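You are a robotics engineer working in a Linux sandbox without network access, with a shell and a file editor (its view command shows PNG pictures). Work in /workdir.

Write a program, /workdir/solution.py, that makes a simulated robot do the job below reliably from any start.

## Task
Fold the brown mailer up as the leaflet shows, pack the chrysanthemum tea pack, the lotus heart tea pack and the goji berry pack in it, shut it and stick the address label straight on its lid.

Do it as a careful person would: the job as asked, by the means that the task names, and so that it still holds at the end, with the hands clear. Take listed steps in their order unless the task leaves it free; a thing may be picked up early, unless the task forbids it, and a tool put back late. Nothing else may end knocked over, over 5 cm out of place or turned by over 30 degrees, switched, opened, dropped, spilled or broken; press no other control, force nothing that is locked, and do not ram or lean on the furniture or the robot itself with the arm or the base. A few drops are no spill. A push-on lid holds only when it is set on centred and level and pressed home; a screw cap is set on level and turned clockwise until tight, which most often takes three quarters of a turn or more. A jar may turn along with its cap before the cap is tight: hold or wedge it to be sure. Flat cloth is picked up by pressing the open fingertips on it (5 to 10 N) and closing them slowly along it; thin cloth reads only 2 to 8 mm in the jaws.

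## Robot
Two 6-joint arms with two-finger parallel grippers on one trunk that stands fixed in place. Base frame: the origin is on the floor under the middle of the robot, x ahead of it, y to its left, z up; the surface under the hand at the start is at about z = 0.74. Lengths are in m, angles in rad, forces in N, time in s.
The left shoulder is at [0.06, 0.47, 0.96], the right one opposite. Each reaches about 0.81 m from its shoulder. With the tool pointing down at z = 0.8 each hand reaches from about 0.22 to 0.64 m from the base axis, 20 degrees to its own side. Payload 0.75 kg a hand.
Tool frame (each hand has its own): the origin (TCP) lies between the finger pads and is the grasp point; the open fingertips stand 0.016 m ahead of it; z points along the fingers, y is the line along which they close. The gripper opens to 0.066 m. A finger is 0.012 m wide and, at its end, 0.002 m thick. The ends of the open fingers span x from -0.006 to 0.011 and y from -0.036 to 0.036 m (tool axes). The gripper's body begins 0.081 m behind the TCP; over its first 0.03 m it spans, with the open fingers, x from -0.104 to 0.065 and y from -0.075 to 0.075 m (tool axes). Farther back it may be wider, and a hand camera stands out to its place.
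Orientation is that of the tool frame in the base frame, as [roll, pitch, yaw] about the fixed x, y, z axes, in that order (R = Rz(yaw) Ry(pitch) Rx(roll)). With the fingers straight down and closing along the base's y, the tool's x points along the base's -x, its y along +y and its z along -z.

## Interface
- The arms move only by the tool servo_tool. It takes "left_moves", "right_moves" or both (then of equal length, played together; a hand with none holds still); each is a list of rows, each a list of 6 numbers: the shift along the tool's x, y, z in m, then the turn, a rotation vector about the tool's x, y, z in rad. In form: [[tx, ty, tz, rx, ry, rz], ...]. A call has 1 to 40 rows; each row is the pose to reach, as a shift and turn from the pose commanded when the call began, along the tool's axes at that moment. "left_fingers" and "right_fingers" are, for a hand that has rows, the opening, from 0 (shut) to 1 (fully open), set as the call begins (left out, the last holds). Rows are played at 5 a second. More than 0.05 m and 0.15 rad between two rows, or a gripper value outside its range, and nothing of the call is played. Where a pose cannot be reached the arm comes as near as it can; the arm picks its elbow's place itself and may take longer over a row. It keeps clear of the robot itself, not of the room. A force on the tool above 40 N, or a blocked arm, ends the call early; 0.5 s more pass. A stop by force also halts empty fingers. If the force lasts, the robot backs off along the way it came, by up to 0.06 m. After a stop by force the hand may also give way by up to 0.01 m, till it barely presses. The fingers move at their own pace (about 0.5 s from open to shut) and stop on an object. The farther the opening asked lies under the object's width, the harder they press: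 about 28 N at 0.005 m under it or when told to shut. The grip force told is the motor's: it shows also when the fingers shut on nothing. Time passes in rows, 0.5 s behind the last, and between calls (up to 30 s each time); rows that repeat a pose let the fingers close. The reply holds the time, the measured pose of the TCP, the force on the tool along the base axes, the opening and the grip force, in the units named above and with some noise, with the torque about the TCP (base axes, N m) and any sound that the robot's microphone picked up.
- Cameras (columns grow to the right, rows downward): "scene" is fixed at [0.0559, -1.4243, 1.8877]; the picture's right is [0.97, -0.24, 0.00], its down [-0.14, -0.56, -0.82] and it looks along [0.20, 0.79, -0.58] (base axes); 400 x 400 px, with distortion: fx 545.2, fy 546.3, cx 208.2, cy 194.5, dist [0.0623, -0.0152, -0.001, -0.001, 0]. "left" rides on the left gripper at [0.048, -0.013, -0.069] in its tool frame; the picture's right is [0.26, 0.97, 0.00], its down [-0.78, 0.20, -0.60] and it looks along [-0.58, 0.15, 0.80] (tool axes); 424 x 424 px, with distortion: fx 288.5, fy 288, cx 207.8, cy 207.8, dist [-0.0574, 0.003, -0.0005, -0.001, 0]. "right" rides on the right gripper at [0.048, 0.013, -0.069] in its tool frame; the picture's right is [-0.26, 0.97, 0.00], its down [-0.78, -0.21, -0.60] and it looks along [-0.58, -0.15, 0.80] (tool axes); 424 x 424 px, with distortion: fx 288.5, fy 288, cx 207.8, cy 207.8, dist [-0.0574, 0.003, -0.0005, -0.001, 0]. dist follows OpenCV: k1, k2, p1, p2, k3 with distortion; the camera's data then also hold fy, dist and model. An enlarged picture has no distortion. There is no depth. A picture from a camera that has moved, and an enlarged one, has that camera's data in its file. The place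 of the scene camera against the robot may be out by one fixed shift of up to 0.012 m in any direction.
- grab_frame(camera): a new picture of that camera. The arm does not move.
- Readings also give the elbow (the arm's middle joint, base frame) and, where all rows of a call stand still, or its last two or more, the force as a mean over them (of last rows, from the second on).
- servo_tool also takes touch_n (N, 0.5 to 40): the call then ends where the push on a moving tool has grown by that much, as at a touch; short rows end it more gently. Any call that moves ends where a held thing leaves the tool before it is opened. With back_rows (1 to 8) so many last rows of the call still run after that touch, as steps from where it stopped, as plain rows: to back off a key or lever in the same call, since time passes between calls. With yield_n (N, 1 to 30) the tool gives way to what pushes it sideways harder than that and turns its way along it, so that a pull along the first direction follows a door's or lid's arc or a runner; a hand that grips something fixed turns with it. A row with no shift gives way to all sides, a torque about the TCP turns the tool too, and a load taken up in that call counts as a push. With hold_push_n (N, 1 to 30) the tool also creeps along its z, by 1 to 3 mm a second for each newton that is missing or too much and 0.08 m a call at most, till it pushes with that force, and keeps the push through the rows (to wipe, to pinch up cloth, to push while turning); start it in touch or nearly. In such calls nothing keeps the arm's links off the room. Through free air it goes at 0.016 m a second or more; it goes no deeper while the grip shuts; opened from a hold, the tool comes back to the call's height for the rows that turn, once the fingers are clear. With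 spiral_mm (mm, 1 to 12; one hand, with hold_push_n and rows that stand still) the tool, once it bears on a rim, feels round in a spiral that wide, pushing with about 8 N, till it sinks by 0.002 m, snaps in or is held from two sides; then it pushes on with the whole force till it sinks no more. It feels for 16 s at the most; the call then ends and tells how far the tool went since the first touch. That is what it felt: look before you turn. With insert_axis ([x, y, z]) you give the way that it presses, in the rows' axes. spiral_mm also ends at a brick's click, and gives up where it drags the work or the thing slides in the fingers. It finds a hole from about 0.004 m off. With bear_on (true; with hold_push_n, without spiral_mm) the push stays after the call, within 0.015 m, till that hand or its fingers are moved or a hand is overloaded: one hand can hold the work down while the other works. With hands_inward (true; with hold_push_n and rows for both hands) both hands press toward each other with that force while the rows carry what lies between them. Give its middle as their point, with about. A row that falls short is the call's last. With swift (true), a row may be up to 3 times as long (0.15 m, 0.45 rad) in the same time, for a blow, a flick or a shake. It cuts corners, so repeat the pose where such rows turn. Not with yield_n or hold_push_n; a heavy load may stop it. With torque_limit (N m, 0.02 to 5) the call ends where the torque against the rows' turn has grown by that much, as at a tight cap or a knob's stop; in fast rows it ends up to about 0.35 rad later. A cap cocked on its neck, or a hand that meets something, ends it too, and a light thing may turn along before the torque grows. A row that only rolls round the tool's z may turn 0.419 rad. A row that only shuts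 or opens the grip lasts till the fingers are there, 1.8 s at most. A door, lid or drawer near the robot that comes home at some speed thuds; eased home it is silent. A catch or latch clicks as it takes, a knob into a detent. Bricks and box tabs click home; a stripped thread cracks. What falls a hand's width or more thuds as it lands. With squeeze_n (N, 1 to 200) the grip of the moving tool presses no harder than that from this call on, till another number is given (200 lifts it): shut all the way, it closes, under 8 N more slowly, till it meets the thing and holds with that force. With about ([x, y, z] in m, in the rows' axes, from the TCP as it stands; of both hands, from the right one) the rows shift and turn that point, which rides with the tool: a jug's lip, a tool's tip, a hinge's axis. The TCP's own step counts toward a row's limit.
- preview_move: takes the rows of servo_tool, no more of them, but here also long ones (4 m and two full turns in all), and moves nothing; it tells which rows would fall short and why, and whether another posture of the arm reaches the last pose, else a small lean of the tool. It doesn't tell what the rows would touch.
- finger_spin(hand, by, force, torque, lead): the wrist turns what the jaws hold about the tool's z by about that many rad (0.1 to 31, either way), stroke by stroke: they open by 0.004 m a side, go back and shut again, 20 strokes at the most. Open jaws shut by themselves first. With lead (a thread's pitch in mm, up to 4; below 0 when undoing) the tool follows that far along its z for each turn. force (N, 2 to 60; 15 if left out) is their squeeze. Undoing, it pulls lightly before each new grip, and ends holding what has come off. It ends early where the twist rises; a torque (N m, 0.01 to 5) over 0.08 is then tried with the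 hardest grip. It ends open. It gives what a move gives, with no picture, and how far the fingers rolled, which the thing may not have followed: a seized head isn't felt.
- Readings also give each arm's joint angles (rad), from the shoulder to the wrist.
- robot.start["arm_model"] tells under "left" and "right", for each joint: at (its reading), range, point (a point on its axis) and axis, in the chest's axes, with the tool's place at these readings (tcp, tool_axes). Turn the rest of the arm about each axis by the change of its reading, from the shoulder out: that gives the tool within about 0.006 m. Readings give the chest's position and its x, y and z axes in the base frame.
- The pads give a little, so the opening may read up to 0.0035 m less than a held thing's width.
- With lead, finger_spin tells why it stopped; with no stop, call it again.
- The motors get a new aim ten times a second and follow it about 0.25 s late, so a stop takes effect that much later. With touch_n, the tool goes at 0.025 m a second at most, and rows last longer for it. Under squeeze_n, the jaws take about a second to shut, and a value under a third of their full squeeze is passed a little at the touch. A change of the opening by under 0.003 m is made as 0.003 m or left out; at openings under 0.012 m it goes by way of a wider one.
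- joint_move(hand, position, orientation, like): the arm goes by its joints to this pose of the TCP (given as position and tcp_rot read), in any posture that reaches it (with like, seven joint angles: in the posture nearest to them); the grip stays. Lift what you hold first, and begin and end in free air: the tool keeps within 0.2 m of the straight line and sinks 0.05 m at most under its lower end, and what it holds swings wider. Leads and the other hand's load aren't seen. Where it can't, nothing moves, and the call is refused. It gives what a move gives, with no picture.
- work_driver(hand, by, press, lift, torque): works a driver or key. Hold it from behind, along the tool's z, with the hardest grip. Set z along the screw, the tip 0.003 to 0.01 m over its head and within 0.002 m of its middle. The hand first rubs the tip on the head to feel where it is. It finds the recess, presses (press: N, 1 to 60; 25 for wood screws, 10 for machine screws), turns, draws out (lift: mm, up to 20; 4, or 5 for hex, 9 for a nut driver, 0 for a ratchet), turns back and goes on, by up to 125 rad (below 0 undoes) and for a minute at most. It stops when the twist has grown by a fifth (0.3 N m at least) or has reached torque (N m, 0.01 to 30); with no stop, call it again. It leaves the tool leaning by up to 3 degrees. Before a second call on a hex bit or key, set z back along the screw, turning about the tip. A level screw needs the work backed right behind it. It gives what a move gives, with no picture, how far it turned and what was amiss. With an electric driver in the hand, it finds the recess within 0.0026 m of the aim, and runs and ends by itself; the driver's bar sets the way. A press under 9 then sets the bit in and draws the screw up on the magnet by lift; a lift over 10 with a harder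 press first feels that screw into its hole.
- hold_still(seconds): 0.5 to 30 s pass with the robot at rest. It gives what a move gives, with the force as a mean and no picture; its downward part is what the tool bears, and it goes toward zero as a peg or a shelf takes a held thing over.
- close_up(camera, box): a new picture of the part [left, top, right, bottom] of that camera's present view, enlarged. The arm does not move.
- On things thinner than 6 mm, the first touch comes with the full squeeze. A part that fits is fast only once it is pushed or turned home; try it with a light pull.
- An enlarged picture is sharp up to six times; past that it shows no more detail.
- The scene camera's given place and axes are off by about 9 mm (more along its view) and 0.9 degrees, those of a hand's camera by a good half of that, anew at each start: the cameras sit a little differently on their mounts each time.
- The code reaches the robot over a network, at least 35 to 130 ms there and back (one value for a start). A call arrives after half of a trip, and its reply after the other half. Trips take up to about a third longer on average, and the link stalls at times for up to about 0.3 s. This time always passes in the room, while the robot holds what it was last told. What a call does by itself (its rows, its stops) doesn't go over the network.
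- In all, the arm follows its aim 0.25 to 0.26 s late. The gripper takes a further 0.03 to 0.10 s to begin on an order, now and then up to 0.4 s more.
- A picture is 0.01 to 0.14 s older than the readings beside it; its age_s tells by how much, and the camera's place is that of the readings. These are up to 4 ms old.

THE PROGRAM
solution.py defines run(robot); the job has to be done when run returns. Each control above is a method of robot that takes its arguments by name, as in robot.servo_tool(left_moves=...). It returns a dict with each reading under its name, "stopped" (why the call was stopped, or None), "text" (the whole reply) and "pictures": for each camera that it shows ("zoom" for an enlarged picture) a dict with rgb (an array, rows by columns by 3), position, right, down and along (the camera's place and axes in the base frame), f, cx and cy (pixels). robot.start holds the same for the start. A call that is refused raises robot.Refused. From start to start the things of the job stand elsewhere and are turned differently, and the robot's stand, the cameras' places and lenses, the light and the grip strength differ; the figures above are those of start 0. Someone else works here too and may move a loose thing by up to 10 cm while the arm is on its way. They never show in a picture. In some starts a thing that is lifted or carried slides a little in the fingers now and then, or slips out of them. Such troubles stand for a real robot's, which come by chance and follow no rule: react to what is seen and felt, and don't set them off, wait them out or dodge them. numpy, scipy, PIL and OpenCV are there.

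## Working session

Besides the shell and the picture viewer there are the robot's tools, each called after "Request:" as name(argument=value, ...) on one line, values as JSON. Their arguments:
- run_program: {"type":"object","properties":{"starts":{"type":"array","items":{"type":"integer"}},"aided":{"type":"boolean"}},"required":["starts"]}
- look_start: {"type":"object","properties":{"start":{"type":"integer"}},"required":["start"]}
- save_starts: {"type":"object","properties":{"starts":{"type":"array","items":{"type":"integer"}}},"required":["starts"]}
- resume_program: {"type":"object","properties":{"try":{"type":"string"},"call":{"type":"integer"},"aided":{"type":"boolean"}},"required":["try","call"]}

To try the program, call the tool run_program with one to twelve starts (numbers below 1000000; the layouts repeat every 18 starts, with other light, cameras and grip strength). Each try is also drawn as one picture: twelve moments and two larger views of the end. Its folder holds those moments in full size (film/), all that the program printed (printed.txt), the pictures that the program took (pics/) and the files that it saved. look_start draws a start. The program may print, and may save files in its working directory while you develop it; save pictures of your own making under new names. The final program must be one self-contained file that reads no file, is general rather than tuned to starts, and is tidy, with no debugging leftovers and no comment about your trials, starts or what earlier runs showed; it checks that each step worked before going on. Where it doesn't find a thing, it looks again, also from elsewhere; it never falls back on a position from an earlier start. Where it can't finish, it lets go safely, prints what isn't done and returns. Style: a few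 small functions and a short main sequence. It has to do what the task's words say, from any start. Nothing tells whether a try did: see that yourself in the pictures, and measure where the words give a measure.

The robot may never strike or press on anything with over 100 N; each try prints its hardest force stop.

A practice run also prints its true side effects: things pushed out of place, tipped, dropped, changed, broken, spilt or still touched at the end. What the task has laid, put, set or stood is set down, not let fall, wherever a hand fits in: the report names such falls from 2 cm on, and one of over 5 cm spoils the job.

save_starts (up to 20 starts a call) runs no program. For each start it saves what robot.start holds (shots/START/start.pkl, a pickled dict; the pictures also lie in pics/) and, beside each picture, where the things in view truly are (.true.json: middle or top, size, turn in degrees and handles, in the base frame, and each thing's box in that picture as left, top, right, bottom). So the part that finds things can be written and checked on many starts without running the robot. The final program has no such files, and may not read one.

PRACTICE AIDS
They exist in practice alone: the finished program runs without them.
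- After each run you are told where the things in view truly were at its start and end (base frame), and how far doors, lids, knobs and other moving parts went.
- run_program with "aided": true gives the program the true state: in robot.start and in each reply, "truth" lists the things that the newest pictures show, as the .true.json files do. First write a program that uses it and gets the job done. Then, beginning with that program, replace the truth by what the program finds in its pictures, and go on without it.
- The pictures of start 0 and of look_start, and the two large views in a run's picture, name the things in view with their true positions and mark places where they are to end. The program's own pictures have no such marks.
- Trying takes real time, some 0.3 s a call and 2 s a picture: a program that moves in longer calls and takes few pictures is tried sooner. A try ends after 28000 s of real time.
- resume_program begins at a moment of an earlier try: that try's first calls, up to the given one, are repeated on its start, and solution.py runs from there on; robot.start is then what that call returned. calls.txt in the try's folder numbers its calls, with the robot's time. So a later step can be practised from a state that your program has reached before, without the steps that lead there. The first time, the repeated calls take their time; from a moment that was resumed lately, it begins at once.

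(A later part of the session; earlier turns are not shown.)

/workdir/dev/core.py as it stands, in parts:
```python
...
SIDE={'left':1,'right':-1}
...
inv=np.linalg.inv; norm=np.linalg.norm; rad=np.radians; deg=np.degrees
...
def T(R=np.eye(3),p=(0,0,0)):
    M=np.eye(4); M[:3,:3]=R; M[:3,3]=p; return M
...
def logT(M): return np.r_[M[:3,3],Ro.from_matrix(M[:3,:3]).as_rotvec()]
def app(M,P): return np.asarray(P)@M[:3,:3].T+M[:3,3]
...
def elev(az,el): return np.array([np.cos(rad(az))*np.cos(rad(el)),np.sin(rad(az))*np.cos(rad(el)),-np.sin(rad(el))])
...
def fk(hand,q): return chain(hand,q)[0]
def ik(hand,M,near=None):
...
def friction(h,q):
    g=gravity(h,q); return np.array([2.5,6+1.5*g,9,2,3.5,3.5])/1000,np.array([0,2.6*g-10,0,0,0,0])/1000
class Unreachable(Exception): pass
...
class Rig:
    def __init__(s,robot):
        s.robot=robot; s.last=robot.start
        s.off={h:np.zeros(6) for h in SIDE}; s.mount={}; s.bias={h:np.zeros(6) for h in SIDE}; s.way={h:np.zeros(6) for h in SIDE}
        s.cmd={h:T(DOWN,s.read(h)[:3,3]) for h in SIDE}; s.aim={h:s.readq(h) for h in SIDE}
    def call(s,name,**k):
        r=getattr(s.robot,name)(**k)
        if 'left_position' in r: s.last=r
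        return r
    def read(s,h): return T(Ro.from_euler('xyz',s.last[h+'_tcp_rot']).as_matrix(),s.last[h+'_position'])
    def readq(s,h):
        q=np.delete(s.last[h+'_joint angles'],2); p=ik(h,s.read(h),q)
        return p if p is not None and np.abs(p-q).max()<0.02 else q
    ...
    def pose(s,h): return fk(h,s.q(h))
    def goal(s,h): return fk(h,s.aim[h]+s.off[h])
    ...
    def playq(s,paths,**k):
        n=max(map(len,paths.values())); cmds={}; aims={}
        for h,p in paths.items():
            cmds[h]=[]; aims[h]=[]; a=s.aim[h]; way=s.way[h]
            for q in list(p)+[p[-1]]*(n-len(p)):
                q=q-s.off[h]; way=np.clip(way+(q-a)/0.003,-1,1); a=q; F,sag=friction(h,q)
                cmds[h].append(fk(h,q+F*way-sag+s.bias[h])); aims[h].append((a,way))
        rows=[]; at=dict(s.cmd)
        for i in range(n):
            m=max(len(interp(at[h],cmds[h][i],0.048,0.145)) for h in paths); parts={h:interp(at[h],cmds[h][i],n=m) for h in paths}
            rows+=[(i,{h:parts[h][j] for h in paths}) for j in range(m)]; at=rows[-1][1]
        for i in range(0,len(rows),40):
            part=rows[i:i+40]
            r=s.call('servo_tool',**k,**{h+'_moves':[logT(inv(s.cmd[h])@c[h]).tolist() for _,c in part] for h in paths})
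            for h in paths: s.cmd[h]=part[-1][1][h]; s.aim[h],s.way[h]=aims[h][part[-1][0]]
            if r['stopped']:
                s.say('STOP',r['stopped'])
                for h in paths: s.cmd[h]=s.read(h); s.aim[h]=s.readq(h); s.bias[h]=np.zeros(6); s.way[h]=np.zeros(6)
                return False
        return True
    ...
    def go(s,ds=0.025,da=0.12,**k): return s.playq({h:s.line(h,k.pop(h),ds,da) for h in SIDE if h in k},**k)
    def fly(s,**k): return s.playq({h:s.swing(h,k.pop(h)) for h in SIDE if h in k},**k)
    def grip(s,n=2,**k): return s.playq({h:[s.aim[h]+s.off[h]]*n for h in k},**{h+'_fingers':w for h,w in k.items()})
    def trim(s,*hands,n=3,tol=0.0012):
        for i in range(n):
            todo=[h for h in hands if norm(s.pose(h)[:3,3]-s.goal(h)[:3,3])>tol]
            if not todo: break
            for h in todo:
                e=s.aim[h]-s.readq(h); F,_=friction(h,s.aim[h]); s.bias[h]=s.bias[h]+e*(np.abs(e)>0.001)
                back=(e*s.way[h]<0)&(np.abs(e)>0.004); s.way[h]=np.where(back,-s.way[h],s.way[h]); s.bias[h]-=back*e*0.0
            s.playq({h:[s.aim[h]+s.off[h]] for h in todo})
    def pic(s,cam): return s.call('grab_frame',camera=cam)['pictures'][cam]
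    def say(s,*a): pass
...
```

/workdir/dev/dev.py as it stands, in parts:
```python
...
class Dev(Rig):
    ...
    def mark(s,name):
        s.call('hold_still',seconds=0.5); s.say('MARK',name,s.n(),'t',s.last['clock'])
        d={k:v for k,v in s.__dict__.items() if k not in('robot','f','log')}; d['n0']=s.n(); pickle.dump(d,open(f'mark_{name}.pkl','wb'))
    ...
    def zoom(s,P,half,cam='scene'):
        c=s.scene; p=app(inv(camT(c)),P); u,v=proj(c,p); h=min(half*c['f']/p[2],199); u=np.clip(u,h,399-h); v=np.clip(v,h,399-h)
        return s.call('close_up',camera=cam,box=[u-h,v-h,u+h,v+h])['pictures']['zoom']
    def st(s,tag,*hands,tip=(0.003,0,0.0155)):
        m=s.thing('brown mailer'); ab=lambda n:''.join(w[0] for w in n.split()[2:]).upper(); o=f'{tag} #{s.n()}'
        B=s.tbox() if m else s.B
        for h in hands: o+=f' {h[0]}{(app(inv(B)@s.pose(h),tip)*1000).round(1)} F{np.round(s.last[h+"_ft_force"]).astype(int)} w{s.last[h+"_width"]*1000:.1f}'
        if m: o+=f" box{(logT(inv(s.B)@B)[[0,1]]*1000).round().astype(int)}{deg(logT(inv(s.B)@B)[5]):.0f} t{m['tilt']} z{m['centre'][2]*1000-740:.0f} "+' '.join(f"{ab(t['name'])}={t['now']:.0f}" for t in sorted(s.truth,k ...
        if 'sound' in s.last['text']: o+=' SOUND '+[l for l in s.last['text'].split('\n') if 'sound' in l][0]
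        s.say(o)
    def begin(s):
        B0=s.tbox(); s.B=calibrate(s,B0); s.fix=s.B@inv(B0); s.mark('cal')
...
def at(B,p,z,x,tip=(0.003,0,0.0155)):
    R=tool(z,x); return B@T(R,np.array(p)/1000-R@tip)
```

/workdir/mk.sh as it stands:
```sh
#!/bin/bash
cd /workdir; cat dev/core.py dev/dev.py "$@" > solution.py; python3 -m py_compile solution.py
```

```bash
cd /workdir; python3 -c "
import json
for t in json.load(open('shots/3/pics/000_scene.true.json'))['things']: print(t)
" | cut -c1-420; python3 - <<'E'
import json,numpy as np
for i in range(18):
    D={}
    for c in ['scene','left','right']:
        for t in json.load(open(f'/workdir/shots/{i}/pics/000_{c}.true.json'))['things']: D[t['name']]=t
    o=f'{i:2d}'
    for n in ['brown mailer','tea board','address label','label feeder','orange t-shirt']:
        t=D.get(n)
        if t: o+=f" {n.split()[-1]} {np.round(np.array(t['centre'][:2])*1000).astype(int)} {t.get('yaw')}"
    print(o,[k for k in D if not k.startswith('brown') and 'pack' not in k and k not in ('tea board','address label','label feeder','orange t-shirt')])
E
```

```text
{'name': 'brown mailer', 'centre': [0.328, -0.001, 0.741], 'size': [0.196, 0.118, 0.003], 'yaw': -94.0, 'tilt': 0, 'foot_top_z': [0.74, 0.743], 'box': [245, 184, 290, 242]}
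{'name': 'chrysanthemum tea pack', 'centre': [0.521, 0.203, 0.756], 'size': [0.09, 0.045, 0.017], 'yaw': -4.0, 'tilt': 0, 'foot_top_z': [0.748, 0.765], 'box': [175, 257, 214, 281]}
{'name': 'brown mailer inside', 'top': [0.332, -0.001, 0.743], 'size': [0.152, 0.091], 'yaw': -94.0}
{'name': 'lotus heart tea pack', 'centre': [0.532, 0.29, 0.756], 'size': [0.09, 0.045, 0.017], 'yaw': -11.0, 'tilt': 0, 'foot_top_z': [0.748, 0.765], 'box': [164, 288, 207, 318]}
{'name': 'goji berry pack', 'centre': [0.543, 0.378, 0.756], 'size': [0.09, 0.045, 0.017], 'yaw': -5.0, 'tilt': 0, 'foot_top_z': [0.748, 0.765], 'box': [153, 327, 199, 357]}
{'name': 'address label', 'centre': [0.382, -0.39, 0.815], 'size': [0.06, 0.085, 0.0], 'yaw': -79.0, 'tilt': 0, 'foot_top_z': [0.814, 0.816], 'box': [235, 101, 264, 113]}
{'name': 'brown mailer left inner wall', 'centre': [0.34, 0.201, 0.742], 'handles': [[0.342, 0.225, 0.742]], 'moves': 'turns', 'axis': [1.0, -0.06, 0.0], 'pivot': [0.338, 0.169, 0.742], 'now': -0.0, 'shut_open': [90.0, 0.0], 'box': [245, 261, 290, 290]}
{'name': 'brown mailer left wall top', 'centre': [0.338, 0.165, 0.742], 'moves': 'turns', 'axis': [1.0, -0.06, 0.0], 'pivot': [0.338, 0.162, 0.742], 'now': -0.0, 'shut_open': [90.0, 0.0], 'box': [245, 258, 290, 266]}
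{'name': 'brown mailer left outer wall', 'centre': [0.336, 0.13, 0.741], 'moves': 'turns', 'axis': [1.0, -0.06, 0.0], 'pivot': [0.334, 0.097, 0.741], 'now': 0.0, 'shut_open': [90.0, 0.0], 'box': [244, 237, 292, 264]}
{'name': 'brown mailer right front ear', 'centre': [0.23, -0.117, 0.741], 'handles': [[0.233, -0.137, 0.741]], 'moves': 'turns', 'axis': [-1.0, 0.06, 0.0], 'pivot': [0.23, -0.09, 0.741], 'now': -0.0, 'shut_open': [90.0, 0.0], 'box': [296, 181, 310, 190]}
{'name': 'brown mailer right outer wall', 'centre': [0.32, -0.132, 0.741], 'moves': 'turns', 'axis': [-1.0, 0.06, 0.0], 'pivot': [0.322, -0.099, 0.741], 'now': 0.0, 'shut_open': [90.0, 0.0], 'box': [249, 169, 276, 186]}
{'name': 'brown mailer front wall', 'centre': [0.237, 0.005, 0.741], 'moves': 'turns', 'axis': [0.06, 1.0, 0.0], 'pivot': [0.269, 0.003, 0.741], 'now': 0.0, 'shut_open': [90.0, 0.0], 'box': [289, 189, 315, 243]}
{'name': 'brown mailer right wall top', 'centre': [0.318, -0.168, 0.741], 'moves': 'turns', 'axis': [-1.0, 0.06, 0.0], 'pivot': [0.318, -0.164, 0.741], 'now': -0.0, 'shut_open': [90.0, 0.0]}
{'name': 'brown mailer left back ear', 'centre': [0.425, 0.114, 0.741], 'handles': [[0.423, 0.135, 0.741]], 'moves': 'turns', 'axis': [1.0, -0.06, 0.0], 'pivot': [0.426, 0.088, 0.741], 'now': 0.0, 'shut_open': [90.0, 0.0], 'box': [222, 234, 245, 254]}
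{'name': 'brown mailer left front ear', 'centre': [0.245, 0.125, 0.741], 'handles': [[0.251, 0.146, 0.741]], 'moves': 'turns', 'axis': [1.0, -0.06, 0.0], 'pivot': [0.242, 0.099, 0.741], 'now': -0.0, 'shut_open': [90.0, 0.0], 'box': [291, 241, 314, 261]}
{'name': 'brown mailer right inner wall', 'centre': [0.316, -0.203, 0.741], 'handles': [[0.314, -0.227, 0.741]], 'moves': 'turns', 'axis': [-1.0, 0.06, 0.0], 'pivot': [0.317, -0.171, 0.741], 'now': -0.0, 'shut_open': [90.0, 0.0]}
 0 mailer [306 -49] -76.0 board [426 327] -85.0 label [ 323 -410] -99.0 []
 1 mailer [359  17] -120.0 label [ 420 -420] -81.0 []
 2 mailer [311 -26] -106.0 board [440 367] 100.0 label [ 331 -409] -109.0 []
 3 mailer [328  -1] -94.0 label [ 382 -390] -79.0 []
 4 mailer [327  10] -65.0 label [ 311 -344] -86.0 []
 5 mailer [277 -13] -90.0 board [457 364] -139.0 label [ 308 -415] -121.0 []
 6 mailer [312 101] -96.0 label [ 339 -233] -108.0 []
 7 mailer [302  36] -68.0 label [ 371 -346] -102.0 []
 8 mailer [319  44] -71.0 board [511 332] 77.0 label [ 387 -363] -96.0 []
 9 mailer [331 136] -119.0 label [ 327 -232] -67.0 []
10 mailer [288 102] -101.0 []
11 mailer [354 -93] -63.0 label [ 374 -466] -107.0 []
12 mailer [289  11] -76.0 board [423 348] -177.0 label [ 339 -479] -81.0 []
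13 mailer [325 -67] -100.0 board [469 359] -5.0 label [ 309 -412] -70.0 []
14 mailer [298 -14] -102.0 board [463 393] -165.0 label [ 322 -411] -72.0 []
15 mailer [275  37] -66.0 label [ 347 -357] -56.0 []
16 mailer [361 -53] -77.0 board [476 374] 126.0 label [ 403 -399] -58.0 []
17 mailer [364  33] -97.0 board [492 449] -154.0 label [ 414 -374] -94.0 []
```

View /workdir/pics/rect.png

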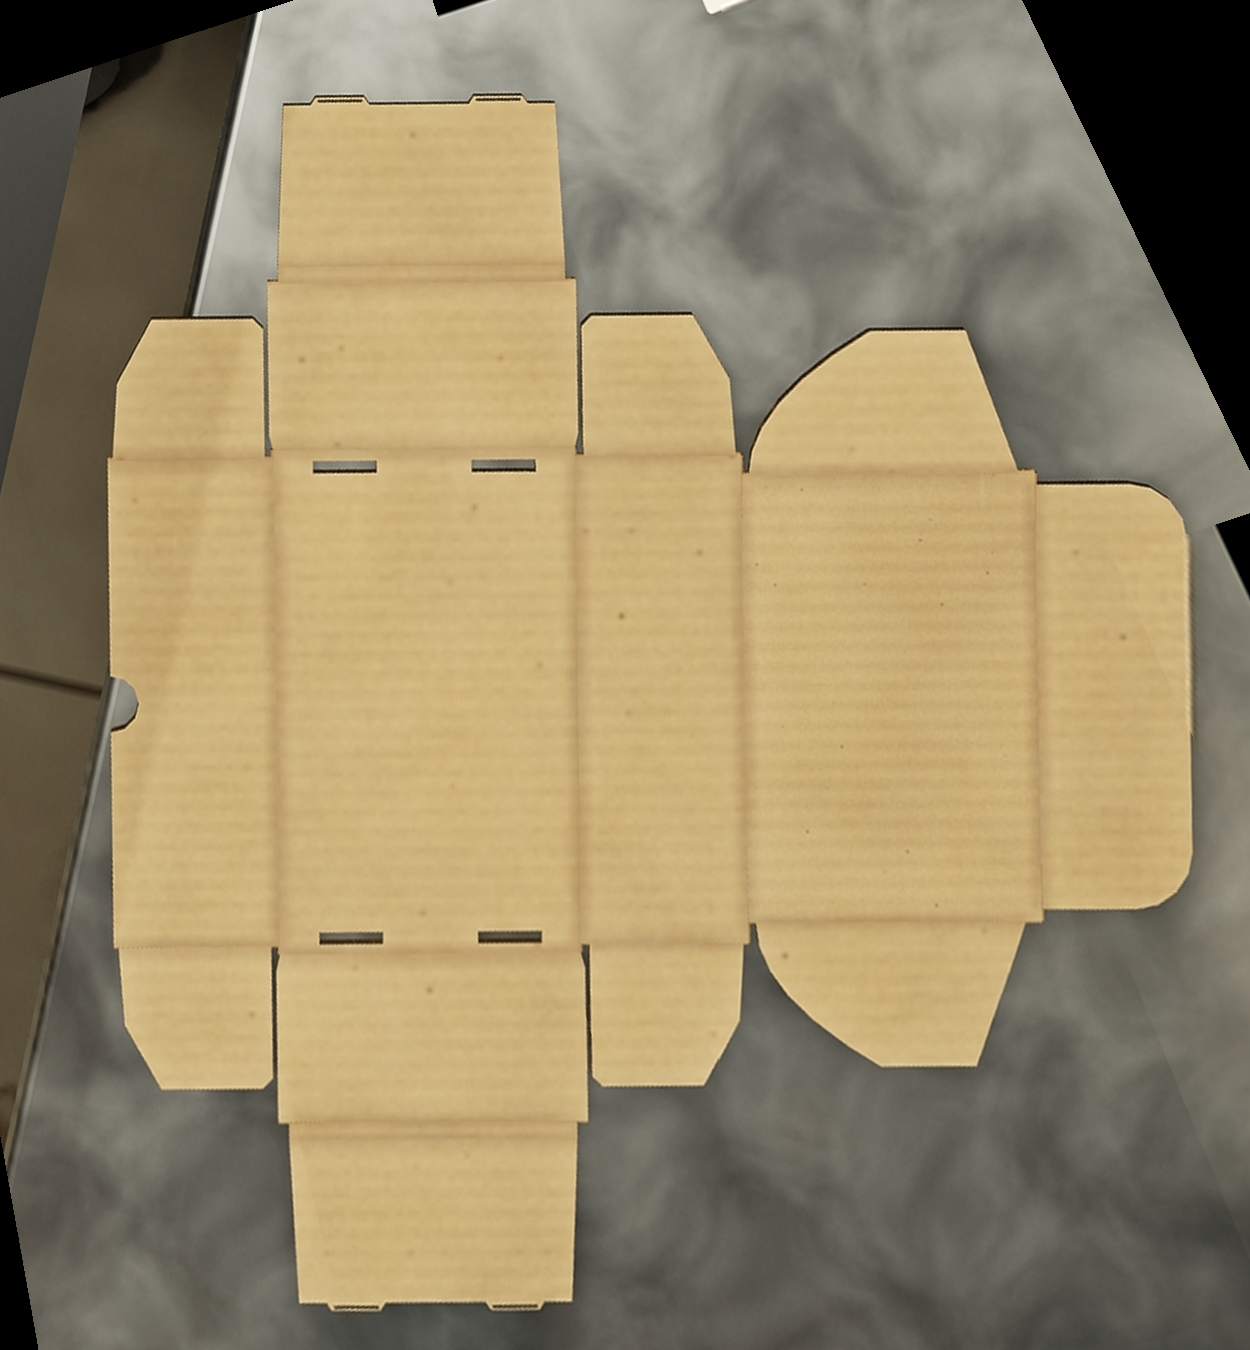

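```bash
cd /workdir; python3 - <<'E'
import json,numpy as np
D={}
for c in ['scene','left','right']:
    for t in json.load(open(f'/workdir/shots/3/pics/000_{c}.true.json'))['things']: D[t['name']]=t
for i in (4,8,12,13):
  pass
m=D['brown mailer']; a=np.radians(m['yaw']+90); R=np.array([[np.cos(a),-np.sin(a)],[np.sin(a),np.cos(a)]])
for n,t in D.items():
    if 'pivot' in t: print(n,((np.array(t['pivot'][:2])-m['centre'][:2])@R*1000).round(),t['pivot'][2],[((np.array(h[:2])-m['centre'][:2])@R*1000).round() for h in t.get('handles',[])],t['shut_open'])
E
python3 - <<'E'
import pickle,numpy as np
np.set_printoptions(precision=1,suppress=True,linewidth=200)
R=pickle.load(open('/workdir/runs/009_start3/R.pkl','rb'))
for d,q,f in R[:62]: print(d,q['left'],q['right'])
E
```

```text
brown mailer left inner wall [ -2. 170.] 0.742 [array([ -2., 226.])] [90.0, 0.0]
brown mailer left wall top [ -1. 163.] 0.742 [] [90.0, 0.0]
brown mailer left outer wall [-1. 98.] 0.741 [] [90.0, 0.0]
brown mailer right front ear [-92. -96.] 0.741 [array([ -85., -142.])] [90.0, 0.0]
brown mailer right outer wall [  1. -98.] 0.741 [] [90.0, 0.0]
brown mailer front wall [-59.  -0.] 0.741 [] [90.0, 0.0]
brown mailer right wall top [   1. -163.] 0.741 [] [90.0, 0.0]
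brown mailer left back ear [92. 96.] 0.741 [array([ 85., 142.])] [90.0, 0.0]
brown mailer left front ear [-93.  94.] 0.741 [array([-87., 141.])] [90.0, 0.0]
brown mailer right inner wall [   1. -170.] 0.741 [array([   2., -226.])] [90.0, 0.0]
0 [ -2.4  -9.6  -9.6 -24.5  17.8  23.2] [ -3.8   4.4  -9.8 -32.4  22.   37. ]
5 [  1.2  -4.6 -10.  -20.8  18.8  20.9] [ -3.4   2.9 -10.  -22.6  20.5  26.9]
10 [  3.4   3.9  -9.8 -14.8  20.   22.4] [  0.1   2.8  -9.  -19.6  21.6  26.6]
15 [  3.9   5.8 -10.3  -8.5  20.6  21.6] [  2.3   2.8 -10.7 -12.7  24.2  28.5]
20 [  5.2  12.1 -11.3   1.9  19.6  16.9] [  5.6   3.2 -13.2 -12.2  24.4  34.2]
25 [  7.8  16.3 -14.8   3.8  20.7  15.8] [  8.7   5.5 -17.6 -10.2  24.5  36.4]
30 [ 10.   20.6 -20.9   8.1  24.2  17.5] [ 12.9   5.9 -19.2 -10.3  23.9  38.8]
35 [ 15.6  26.2 -24.7   7.6  24.7  23.2] [ 13.5  13.4 -21.9   4.6  27.   31.3]
40 [ 16.5  32.6 -30.7  13.4  30.4  24.6] [ 18.2  18.8 -30.    3.4  26.9  38.7]
40 [ 16.2  32.4 -30.   16.3  28.7  22.8] [ 18.5  19.4 -31.4   2.9  27.   39.8]
40 [ 16.4  32.8 -31.1  15.8  29.3  23.5] [ 19.3  18.7 -31.5   3.5  25.6  39.1]
35 [ 16.4  32.4 -31.2  -1.   29.8  33. ] [ 19.   19.1 -31.8   4.2  26.8  37.6]
30 [ 16.4  32.4 -31.2  -1.   29.8  33. ] [ 16.2  19.3 -32.1   0.5  31.7  38.5]
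25 [ 14.7  32.2 -31.1  -1.2  29.9  29. ] [ 14.7  20.3 -32.4  -4.3  32.1  38.9]
20 [  9.4  33.2 -31.5  -0.6  30.1  25. ] [  9.4  20.6 -31.6  -6.4  31.3  38.8]
15 [  8.8  32.  -18.4   3.4  15.5   8.7] [  8.   19.9 -25.8  -8.4  26.6  32.4]
10 [  6.8  32.9 -18.6   0.6  15.4  11.6] [  3.4  19.5 -25.8 -14.   25.1  33.5]
5 [  3.8  33.1 -13.5  -0.1  17.    6.9] [  1.9  11.4 -17.3 -21.   23.8  32.1]
0 [-0.3 30.5 -6.8 -0.6 14.3  2.3] [  0.4  10.5 -13.5 -16.2  19.5  27.6]
-5 [ -0.7  27.4  -7.2 -21.6  14.8  14.5] [ -3.    3.7  -5.4 -21.3  16.3  22.9]
-10 [ -4.4  20.3  -1.1 -18.5  11.4  11.3] [ -7.   -2.    0.9 -19.2  13.9  20.7]
-15 [ -5.8  13.1   7.2 -19.9   5.9   5.9] [ -9.1  -4.9   0.  -30.3  15.1  25.7]
-20 [ -8.2   9.   13.8 -16.9   3.2  -1.3] [-13.7 -13.7  12.6 -24.9  10.6   5.8]
-25 [-12.7   7.5  14.8 -19.5   5.7  -5.8] [-14.7 -19.4  16.  -30.    5.   12.2]
-30 [-12.9  -1.   25.5 -21.7  -5.5  -4.2] [-15.4 -25.1  18.5 -37.    3.4  13.1]
-35 [-16.   -5.6  29.  -22.8  -7.   -3. ] [-15.1 -27.8  21.3 -39.4   2.2  15. ]
-40 [-16.4 -10.8  30.6 -36.8  -6.4   0.2] [-21.8 -33.5  26.2 -48.    2.4  12.4]
-40 [-16.4 -11.4  31.1 -36.8  -6.4   0.3] [-23.4 -35.2  31.3 -40.2  -1.1   6.9]
-40 [-16.4 -11.7  31.7 -36.6  -6.7   0.1] [-24.2 -36.1  32.5 -40.9  -0.1   7.2]
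-35 [-16.4 -12.1  32.8 -34.9 -10.1  -1.6] [-24.1 -36.   32.9 -40.3  -0.4   6.7]
-30 [-16.1 -12.1  31.7 -26.2  -9.3  -4.3] [-21.9 -36.8  33.  -40.4  -1.   11.7]
-25 [-11.6 -12.2  31.5 -29.5  -8.1   4.8] [-20.5 -37.3  32.3 -32.1   0.2  12.5]
-20 [-11.3 -12.9  27.9 -28.8  -0.    7.1] [-15.5 -38.   33.2 -26.2  -0.9   8.4]
-15 [ -7.7 -12.5  23.8 -30.2  -0.2  12.2] [-11.3 -35.5  19.  -31.1   3.3  22.9]
-10 [ -7.4 -13.   17.9 -21.5   1.    9.8] [ -8.7 -34.3  15.8 -32.2   3.3  26.1]
-5 [ -5.1 -10.7  10.3 -18.1   7.1  10.8] [ -8.7 -30.5  14.1 -18.4   6.2  18.4]
0 [ -2.3  -9.2   9.  -17.6   7.4  13.7] [ -7.5 -20.3   6.8 -21.3  16.4  19.9]
5 [-1.9  0.6  3.4 -6.4  9.3  9.1] [ -5.7 -16.2   2.3 -21.4  16.3  23.8]
10 [ 0.8  2.8  0.4 -4.2  8.7  8.2] [  1.9 -15.3   0.5 -23.6  16.3  29. ]
12 [  3.3   6.9  -9.7 -13.5  20.3  26.3] [ 1.9 -9.9 -1.  -6.  15.3 22.8]
14 [  3.2   6.9 -10.5 -14.1  21.   26.9] [  1.7  -7.7  -5.4 -12.7  16.   24.5]
16 [  6.6   8.6 -10.1 -13.5  20.3  28.9] [  5.1  -5.6  -8.6 -13.   17.8  30.6]
18 [  7.    9.1 -10.2 -10.9  18.3  27.9] [  5.7  -5.5 -10.3 -14.1  18.2  32.9]
20 [  7.   12.8 -12.8 -10.9  20.9  26.6] [  5.8  -1.6 -15.7 -14.1  23.8  39.9]
22 [ 11.6  13.8 -13.7 -11.   20.4  29.4] [ 11.2   0.6 -17.7 -16.2  24.6  44.3]
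24 [ 11.4  16.8 -18.9  -8.9  22.1  31. ] [ 11.8   1.  -19.3 -16.9  24.7  46. ]
26 [ 12.   17.  -19.4  -4.5  25.5  30.6] [ 10.9   3.7 -21.3 -13.7  25.3  43.2]
-20 [ -7.7  17.5  -1.  -22.4   7.    8.1] [ -8.1 -13.3   4.6 -33.3  11.9  24.9]
-20 [ -8.3  17.1   0.5 -21.4   6.3   6.5] [ -9.  -14.6   5.  -37.   11.9  27.4]
20 [ 5.1 17.1 -9.8  1.8 13.4  8. ] [  2.2  -1.2 -14.5 -16.2  23.3  34.2]
20 [  5.9  17.2 -11.2   0.7  14.1  10. ] [  2.   -0.6 -14.3 -10.6  22.8  33.2]
-20 [ -7.3  13.6   7.4 -14.5   4.5  -0.1] [ -8.2 -12.7   8.3 -28.8   9.1  19.8]
-21 [ -9.3  12.2   9.  -17.8   2.5  -1.1] [ -8.4 -13.8   8.6 -31.2   7.4  20.7]
-22 [-10.5  11.6   9.3 -17.7   3.3  -2.1] [ -8.9 -14.2   9.6 -30.8   7.3  19.7]
-23 [-11.1   7.2  11.8 -16.4   3.5  -3.6] [ -9.2 -13.7   8.8 -32.2   8.9  21.8]
-24 [-12.8   7.1  12.  -15.8   4.1  -5.6] [-13.1 -16.1  11.8 -29.6   8.   13.3]
-25 [-12.7   7.3  10.8 -16.5   4.9  -4.6] [-15.1 -16.7  13.1 -30.2   9.3  11. ]
-26 [-14.1   6.5  11.4 -25.5   5.5   2.1] [-15.  -17.2  14.4 -29.5   9.   10.1]
0 [ 1.9 22.8 -2.5  1.   0.5  5.1] [ -3.3 -11.6  14.4   6.    6.   -3.9]
5 [ 2.  23.8 -3.9  1.5  3.7  4.8] [-1.4 -3.   2.9  4.3 16.9  0.4]
10 [ 6.7 22.7 -3.6  1.6  4.5  9.5] [ 3.7 -1.9  4.3  4.7 14.5  5.1]
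15 [  6.9  23.5 -11.1   2.2  19.    9.2] [  3.9   8.7 -12.2  11.5  22.3   5.4]
```

```bash
cd /workdir; python3 - <<'E'
s=open('dev/core.py').read()
s=s.replace("s.bias={h:np.zeros(6) for h in SIDE}; s.way","s.lag={h:np.zeros((2,6)) for h in SIDE}; s.way")
s=s.replace("cmds[h].append(fk(h,q+F*way-sag+s.bias[h]))","lag=s.lag[h]; cmds[h].append(fk(h,q+F*way-sag+lag[0]*(1-way)/2+lag[1]*(1+way)/2))")
s=s.replace("s.bias[h]=np.zeros(6); s.way[h]=np.zeros(6)","s.way[h]=np.zeros(6)")
s=s.replace("np.array([2.5,6+1.5*g,9,2,3.5,3.5])/1000","np.array([2.,5+1.4*g,8,1.5,3,2.5])/1000")
a=s.index("    def trim("); b=s.index("    def pic(")
s=s[:a]+'''    def trim(s,*hands,n=4,tol=0.0012):
        for i in range(n):
            todo=[h for h in hands if norm(s.pose(h)[:3,3]-s.goal(h)[:3,3])>tol]
            if not todo: break
            for h in todo:
                e=s.aim[h]-s.readq(h); way=s.way[h]
                for k,d in enumerate((-1,1)): s.lag[h][k]=np.clip(s.lag[h][k]+e*(way*d>0.9)*[1,1,1,0.5,1,0.5],-0.02,0.02)
                s.way[h]=np.where((e*way<0.9*np.abs(e))&(np.abs(e)>[.002,.002,.002,.01,.003,.02]),np.sign(e),way)
            s.playq({h:[s.aim[h]+s.off[h]] for h in todo}); s.say('  trim',*[(h[0],((s.pose(h)-s.goal(h))[:3,3]*1000).round(1),((s.readq(h)-s.aim[h])*1000).round().astype(int)) for h in todo])
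    def sync(s,h):
        M=s.read(h); p=M[:3,3].round(4); r=Ro.from_matrix(M[:3,:3]).as_euler('xyz').round(3)
        s.call('joint_move',hand=h,position=p.tolist(),orientation=r.tolist()); s.cmd[h]=T(Ro.from_euler('xyz',r).as_matrix(),p); s.aim[h]=ik(h,s.cmd[h],s.readq(h)); s.way[h]=np.zeros(6)
'''+s[b:]
open('dev/core.py','w').write(s)
E
cat > dev/e7.py <<'E'
def main(g):
    var=int(os.getcwd().split('start')[-1])//18
    for h in SIDE:
        a=g.read(h); g.sync(h); g.say(h,g.last['text'],logT(inv(a)@g.read(h))*1000)
    g.begin(); B=g.B
    e=[65,80,40][var]; w=[0.03,0.066,0.03][var]
    L=lambda p:at(B,p,elev(-90,60),[-1,0,0])
    def R(p,e=e,w=w): return at(B,p,elev(90,e),[-1,0,0],(0.003,-w/2-0.001,0.0155))
    tip=(0.003,-w/2-0.001,0.0155); st=lambda t:g.st(t,'right',tip=tip)
    g.fly(left=L([0,40,120]),right=R([0,-240,150]),left_fingers=0,right_fingers=w/0.066)
    g.go(left=L([0,40,20]),right=R([0,-240,8])); st('low')
    g.trim('left','right'); st('trim')
    g.go(left=L([0,40,-6]),right=R([0,-240,0]),ds=0.006); g.st('down','left'); st('down')
    g.pic('scene'); g.mark('down')
    if var==1:
        g.grip(right=0.5); tip=(0.003,-0.0175,0.0155); w=0.033; st('closed'); P=[(-224,4),(-222,9),(-219,15),(-215,22)]
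    else: P=[(-236,0),(-232,0),(-228,0.5),(-226,3),(-224,7),(-221,13),(-216,20)]
    for v,z in P:
        g.go(right=R([0,v,z],e,w)); st(f'v{v} z{z}')
    g.pic('right'); g.zoom(app(B,[0,-0.2,0]),0.1)
    for v,z in [(-205,30),(-190,40)]:
        g.go(right=R([0,v,z],e,w),ds=0.01); st(f'v{v}')
    g.pic('right'); g.zoom(app(B,[0,-0.2,0]),0.1); g.mark('up')
E
./mk.sh dev/e7.py
```

```text
(no output)
```

Request:
run_program(starts=[3,21,39], aided=true)

```text
start 3: the program ran to its end; ended at 45 s after 50 calls; force stops 0; side effects: tp box is still touched; tp box right inner is still touched; picture: runs/010_start3/film.png
truly, at the start (base frame, m): brown mailer middle [0.328, -0.001, 0.741], turned -94.0 degrees; chrysanthemum tea pack middle [0.521, 0.203, 0.756], turned -4.0 degrees; brown mailer inside top [0.332, -0.001, 0.743], turned -94.0 degrees; lotus heart tea pack middle [0.532, 0.29, 0.756], turned -11.0 degrees; goji berry pack middle [0.543, 0.378, 0.756], turned -5.0 degrees; address label middle [0.382, -0.39, 0.815], turned -79.0 degrees; brown mailer left inner wall middle [0.34, 0.201, 0.742], turned to -0.0 degrees (shut 90.0, open 0.0); brown mailer left wall top middle [0.338, 0.165, 0.742], turned to -0.0 degrees (shut 90.0, open 0.0); brown mailer left outer wall middle [0.336, 0.13, 0.741], turned to 0.0 degrees (shut 90.0, open 0.0); brown mailer right front ear middle [0.23, -0.117, 0.741], turned to -0.0 degrees (shut 90.0, open 0.0); brown mailer right outer wall middle [0.32, -0.132, 0.741], turned to 0.0 degrees (shut 90.0, open 0.0); brown mailer front wall middle [0.237, 0.005, 0.741], turned to 0.0 degrees (shut 90.0, open 0.0); brown mailer right wall top middle [0.318, -0.168, 0.741], turned to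 -0.0 degrees (shut 90.0, open 0.0); brown mailer left back ear middle [0.425, 0.114, 0.741], turned to 0.0 degrees (shut 90.0, open 0.0); brown mailer left front ear middle [0.245, 0.125, 0.741], turned to -0.0 degrees (shut 90.0, open 0.0); brown mailer right inner wall middle [0.316, -0.203, 0.741], turned to -0.0 degrees (shut 90.0, open 0.0)
truly, at the end (base frame, m): brown mailer middle [0.338, 0.018, 0.741], turned -94.0 degrees; chrysanthemum tea pack middle [0.521, 0.203, 0.756], turned -4.0 degrees; brown mailer inside top [0.342, 0.018, 0.743], turned -94.0 degrees; lotus heart tea pack middle [0.532, 0.29, 0.756], turned -11.0 degrees; goji berry pack middle [0.543, 0.378, 0.756], turned -5.0 degrees; address label middle [0.382, -0.39, 0.815], turned -79.0 degrees; brown mailer right inner wall middle [0.324, -0.178, 0.761], turned to 20.5 degrees (shut 90.0, open 0.0); brown mailer right wall top middle [0.326, -0.148, 0.742], turned to 12.9 degrees (shut 90.0, open 0.0); brown mailer back wall middle [0.429, 0.012, 0.741], turned to -0.0 degrees (shut 90.0, open 0.0); brown mailer front wall middle [0.247, 0.025, 0.742], turned to 0.0 degrees (shut 90.0, open 0.0); brown mailer right outer wall middle [0.329, -0.112, 0.741], turned to -0.0 degrees (shut 90.0, open 0.0); brown mailer left outer wall middle [0.347, 0.149, 0.742], turned to 0.0 degrees (shut 90.0, open 0.0); brown mailer left back ear middle [0.437, 0.133, 0.742], turned to 0.0 degrees (shut 90.0, open 0.0); brown mailer left front ear middle [0.257, 0.146, 0.742], turned to 0.0 degrees (shut 90.0, open 0.0); brown mailer right front ear middle [0.239, -0.096, 0.742], turned to 0.0 degrees (shut 90.0, open 0.0); brown mailer left wall top middle [0.35, 0.185, 0.742], turned to -0.0 degrees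 (shut 90.0, open 0.0)
truly, parts that move: brown mailer left inner wall turns from 90 (shut) to 0 (open) degrees: -0 at the start, -0 to -0 on the way, -0 at the end; brown mailer left wall top turns from 90 (shut) to 0 (open) degrees: -0 at the start, -0 to -0 on the way, -0 at the end; brown mailer left outer wall turns from 90 (shut) to 0 (open) degrees: 0 at the start, 0 to 0 on the way, 0 at the end; brown mailer right front ear turns from 90 (shut) to 0 (open) degrees: -0 at the start, -0 to -0 on the way, 0 at the end; brown mailer right outer wall turns from 90 (shut) to 0 (open) degrees: 0 at the start, 0 to 1.9 on the way, -0 at the end; brown mailer front wall turns from 90 (shut) to 0 (open) degrees: 0 at the start, 0 to 0 on the way, 0 at the end; brown mailer right wall top turns from 90 (shut) to 0 (open) degrees: -0 at the start, -0 to 13.5 on the way, 12.9 at the end; brown mailer left back ear turns from 90 (shut) to 0 (open) degrees: 0 at the start, 0 to 0 on the way, 0 at the end

start 21: the program ran to its end; ended at 50 s after 48 calls; force stops 0; side effects: tp box is still touched; tp box right inner is still touched; picture: runs/010_start21/film.png
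truly, at the start (base frame, m): brown mailer middle [0.328, -0.001, 0.741], turned -94.0 degrees; chrysanthemum tea pack middle [0.521, 0.203, 0.756], turned -4.0 degrees; brown mailer inside top [0.332, -0.001, 0.743], turned -94.0 degrees; lotus heart tea pack middle [0.532, 0.29, 0.756], turned -11.0 degrees; goji berry pack middle [0.543, 0.378, 0.756], turned -5.0 degrees; address label middle [0.382, -0.39, 0.815], turned -79.0 degrees; brown mailer right outer wall middle [0.32, -0.132, 0.741], turned to 0.0 degrees (shut 90.0, open 0.0); brown mailer back wall middle [0.419, -0.007, 0.741], turned to -0.0 degrees (shut 90.0, open 0.0); brown mailer right back ear middle [0.41, -0.128, 0.741], turned to 0.0 degrees (shut 90.0, open 0.0); brown mailer right wall top middle [0.318, -0.168, 0.741], turned to -0.0 degrees (shut 90.0, open 0.0); brown mailer front wall middle [0.237, 0.005, 0.741], turned to 0.0 degrees (shut 90.0, open 0.0); brown mailer right front ear middle [0.23, -0.117, 0.741], turned to -0.0 degrees (shut 90.0, open 0.0); brown mailer right inner wall middle [0.316, -0.203, 0.741], turned to -0.0 degrees (shut 90.0, open 0.0); brown mailer lid middle [0.509, -0.012, 0.741], turned to -0.0 degrees (shut 90.0, open 0.0); brown mailer right lid wing middle [0.503, -0.123, 0.741], turned to 0.0 degrees (shut 90.0, open 0.0); tea board middle [0.532, 0.29, 0.744], turned -7.0 degrees
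truly, at the end (base frame, m): brown mailer middle [0.337, 0.018, 0.741], turned -94.0 degrees; chrysanthemum tea pack middle [0.521, 0.203, 0.756], turned -4.0 degrees; brown mailer inside top [0.341, 0.017, 0.743], turned -94.0 degrees; lotus heart tea pack middle [0.532, 0.29, 0.756], turned -11.0 degrees; goji berry pack middle [0.543, 0.378, 0.756], turned -5.0 degrees; address label middle [0.382, -0.39, 0.815], turned -79.0 degrees; brown mailer right inner wall middle [0.322, -0.178, 0.761], turned to 20.9 degrees (shut 90.0, open 0.0); brown mailer right wall top middle [0.325, -0.149, 0.742], turned to 13.2 degrees (shut 90.0, open 0.0); brown mailer right outer wall middle [0.327, -0.113, 0.741], turned to -0.0 degrees (shut 90.0, open 0.0); brown mailer back wall middle [0.428, 0.011, 0.742], turned to 0.0 degrees (shut 90.0, open 0.0); brown mailer front wall middle [0.246, 0.024, 0.742], turned to 0.0 degrees (shut 90.0, open 0.0); brown mailer left outer wall middle [0.346, 0.148, 0.742], turned to 0.0 degrees (shut 90.0, open 0.0); brown mailer left back ear middle [0.435, 0.132, 0.742], turned to 0.1 degrees (shut 90.0, open 0.0); brown mailer left front ear middle [0.255, 0.145, 0.742], turned to 0.1 degrees (shut 90.0, open 0.0); brown mailer right back ear middle [0.418, -0.11, 0.742], turned to 0.2 degrees (shut 90.0, open 0.0); brown mailer right front ear middle [0.238, -0.097, 0.742], turned to 0.1 degrees (shut 90.0, open 0.0)
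truly, parts that move: brown mailer right outer wall turns from 90 (shut) to 0 (open) degrees: 0 at the start, 0 to 2.2 on the way, -0 at the end; brown mailer back wall turns from 90 (shut) to 0 (open) degrees: -0 at the start, -0 to -0 on the way, 0 at the end; brown mailer right back ear turns from 90 (shut) to 0 (open) degrees: 0 at the start, 0 to 0.2 on the way, 0.2 at the end; brown mailer right wall top turns from 90 (shut) to 0 (open) degrees: -0 at the start, -0.3 to 13.7 on the way, 13.2 at the end; brown mailer front wall turns from 90 (shut) to 0 (open) degrees: 0 at the start, 0 to 0 on the way, 0 at the end; brown mailer right front ear turns from 90 (shut) to 0 (open) degrees: -0 at the start, -0 to 0.1 on the way, 0.1 at the end; brown mailer right inner wall turns from 90 (shut) to 0 (open) degrees: -0 at the start, -0.3 to 20.9 on the way, 20.9 at the end; brown mailer lid turns from 90 (shut) to 0 (open) degrees: -0 at the start, -0 to -0 on the way, -0 at the end

start 39: the program ran to its end; ended at 46 s after 49 calls; force stops 1, the hardest at 40 N; side effects: none; picture: runs/010_start39/film.png
truly, at the start (base frame, m): brown mailer middle [0.328, -0.001, 0.741], turned -94.0 degrees; chrysanthemum tea pack middle [0.521, 0.203, 0.756], turned -4.0 degrees; brown mailer inside top [0.332, -0.001, 0.743], turned -94.0 degrees; lotus heart tea pack middle [0.532, 0.29, 0.756], turned -11.0 degrees; goji berry pack middle [0.543, 0.378, 0.756], turned -5.0 degrees; address label middle [0.382, -0.39, 0.815], turned -79.0 degrees; brown mailer left inner wall middle [0.34, 0.201, 0.742], turned to -0.0 degrees (shut 90.0, open 0.0); brown mailer left wall top middle [0.338, 0.165, 0.742], turned to -0.0 degrees (shut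 90.0, open 0.0); brown mailer right outer wall middle [0.32, -0.132, 0.741], turned to 0.0 degrees (shut 90.0, open 0.0); brown mailer left outer wall middle [0.336, 0.13, 0.741], turned to 0.0 degrees (shut 90.0, open 0.0); brown mailer right wall top middle [0.318, -0.168, 0.741], turned to -0.0 degrees (shut 90.0, open 0.0); brown mailer right back ear middle [0.41, -0.128, 0.741], turned to 0.0 degrees (shut 90.0, open 0.0); brown mailer left back ear middle [0.425, 0.114, 0.741], turned to 0.0 degrees (shut 90.0, open 0.0); brown mailer back wall middle [0.419, -0.007, 0.741], turned to -0.0 degrees (shut 90.0, open 0.0); brown mailer right inner wall middle [0.316, -0.203, 0.741], turned to -0.0 degrees (shut 90.0, open 0.0); brown mailer front wall middle [0.237, 0.005, 0.741], turned to 0.0 degrees (shut 90.0, open 0.0)
truly, at the end (base frame, m): brown mailer middle [0.332, -0.006, 0.742], turned -93.0 degrees; chrysanthemum tea pack middle [0.521, 0.203, 0.756], turned -4.0 degrees; brown mailer inside top [0.336, -0.006, 0.743], turned -93.0 degrees; lotus heart tea pack middle [0.532, 0.29, 0.756], turned -11.0 degrees; goji berry pack middle [0.543, 0.378, 0.756], turned -5.0 degrees; address label middle [0.382, -0.39, 0.815], turned -79.0 degrees; brown mailer right inner wall middle [0.321, -0.208, 0.742], turned to -0.0 degrees (shut 90.0, open 0.0); brown mailer right wall top middle [0.323, -0.172, 0.742], turned to -0.0 degrees (shut 90.0, open 0.0); brown mailer left outer wall middle [0.339, 0.125, 0.742], turned to 0.0 degrees (shut 90.0, open 0.0); brown mailer right outer wall middle [0.325, -0.137, 0.742], turned to 0.0 degrees (shut 90.0, open 0.0); brown mailer back wall middle [0.423, -0.011, 0.741], turned to -0.0 degrees (shut 90.0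, open 0.0); brown mailer front wall middle [0.241, -0.001, 0.742], turned to 0.0 degrees (shut 90.0, open 0.0); brown mailer left back ear middle [0.429, 0.11, 0.742], turned to 0.0 degrees (shut 90.0, open 0.0); brown mailer left front ear middle [0.248, 0.12, 0.742], turned to 0.0 degrees (shut 90.0, open 0.0); brown mailer left wall top middle [0.341, 0.161, 0.742], turned to -0.0 degrees (shut 90.0, open 0.0); brown mailer right front ear middle [0.235, -0.122, 0.742], turned to 0.0 degrees (shut 90.0, open 0.0)
truly, parts that move: brown mailer left inner wall turns from 90 (shut) to 0 (open) degrees: -0 at the start, -0 to -0 on the way, -0 at the end; brown mailer left wall top turns from 90 (shut) to 0 (open) degrees: -0 at the start, -0 to -0 on the way, -0 at the end; brown mailer right outer wall turns from 90 (shut) to 0 (open) degrees: 0 at the start, 0 to 0 on the way, 0 at the end; brown mailer left outer wall turns from 90 (shut) to 0 (open) degrees: 0 at the start, 0 to 0 on the way, 0 at the end; brown mailer right wall top turns from 90 (shut) to 0 (open) degrees: -0 at the start, -0 to -0 on the way, -0 at the end; brown mailer right back ear turns from 90 (shut) to 0 (open) degrees: 0 at the start, 0 to 0 on the way, 0 at the end; brown mailer left back ear turns from 90 (shut) to 0 (open) degrees: 0 at the start, 0 to 0 on the way, 0 at the end; brown mailer back wall turns from 90 (shut) to 0 (open) degrees: -0 at the start, -0 to -0 on the way, -0 at the end
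```

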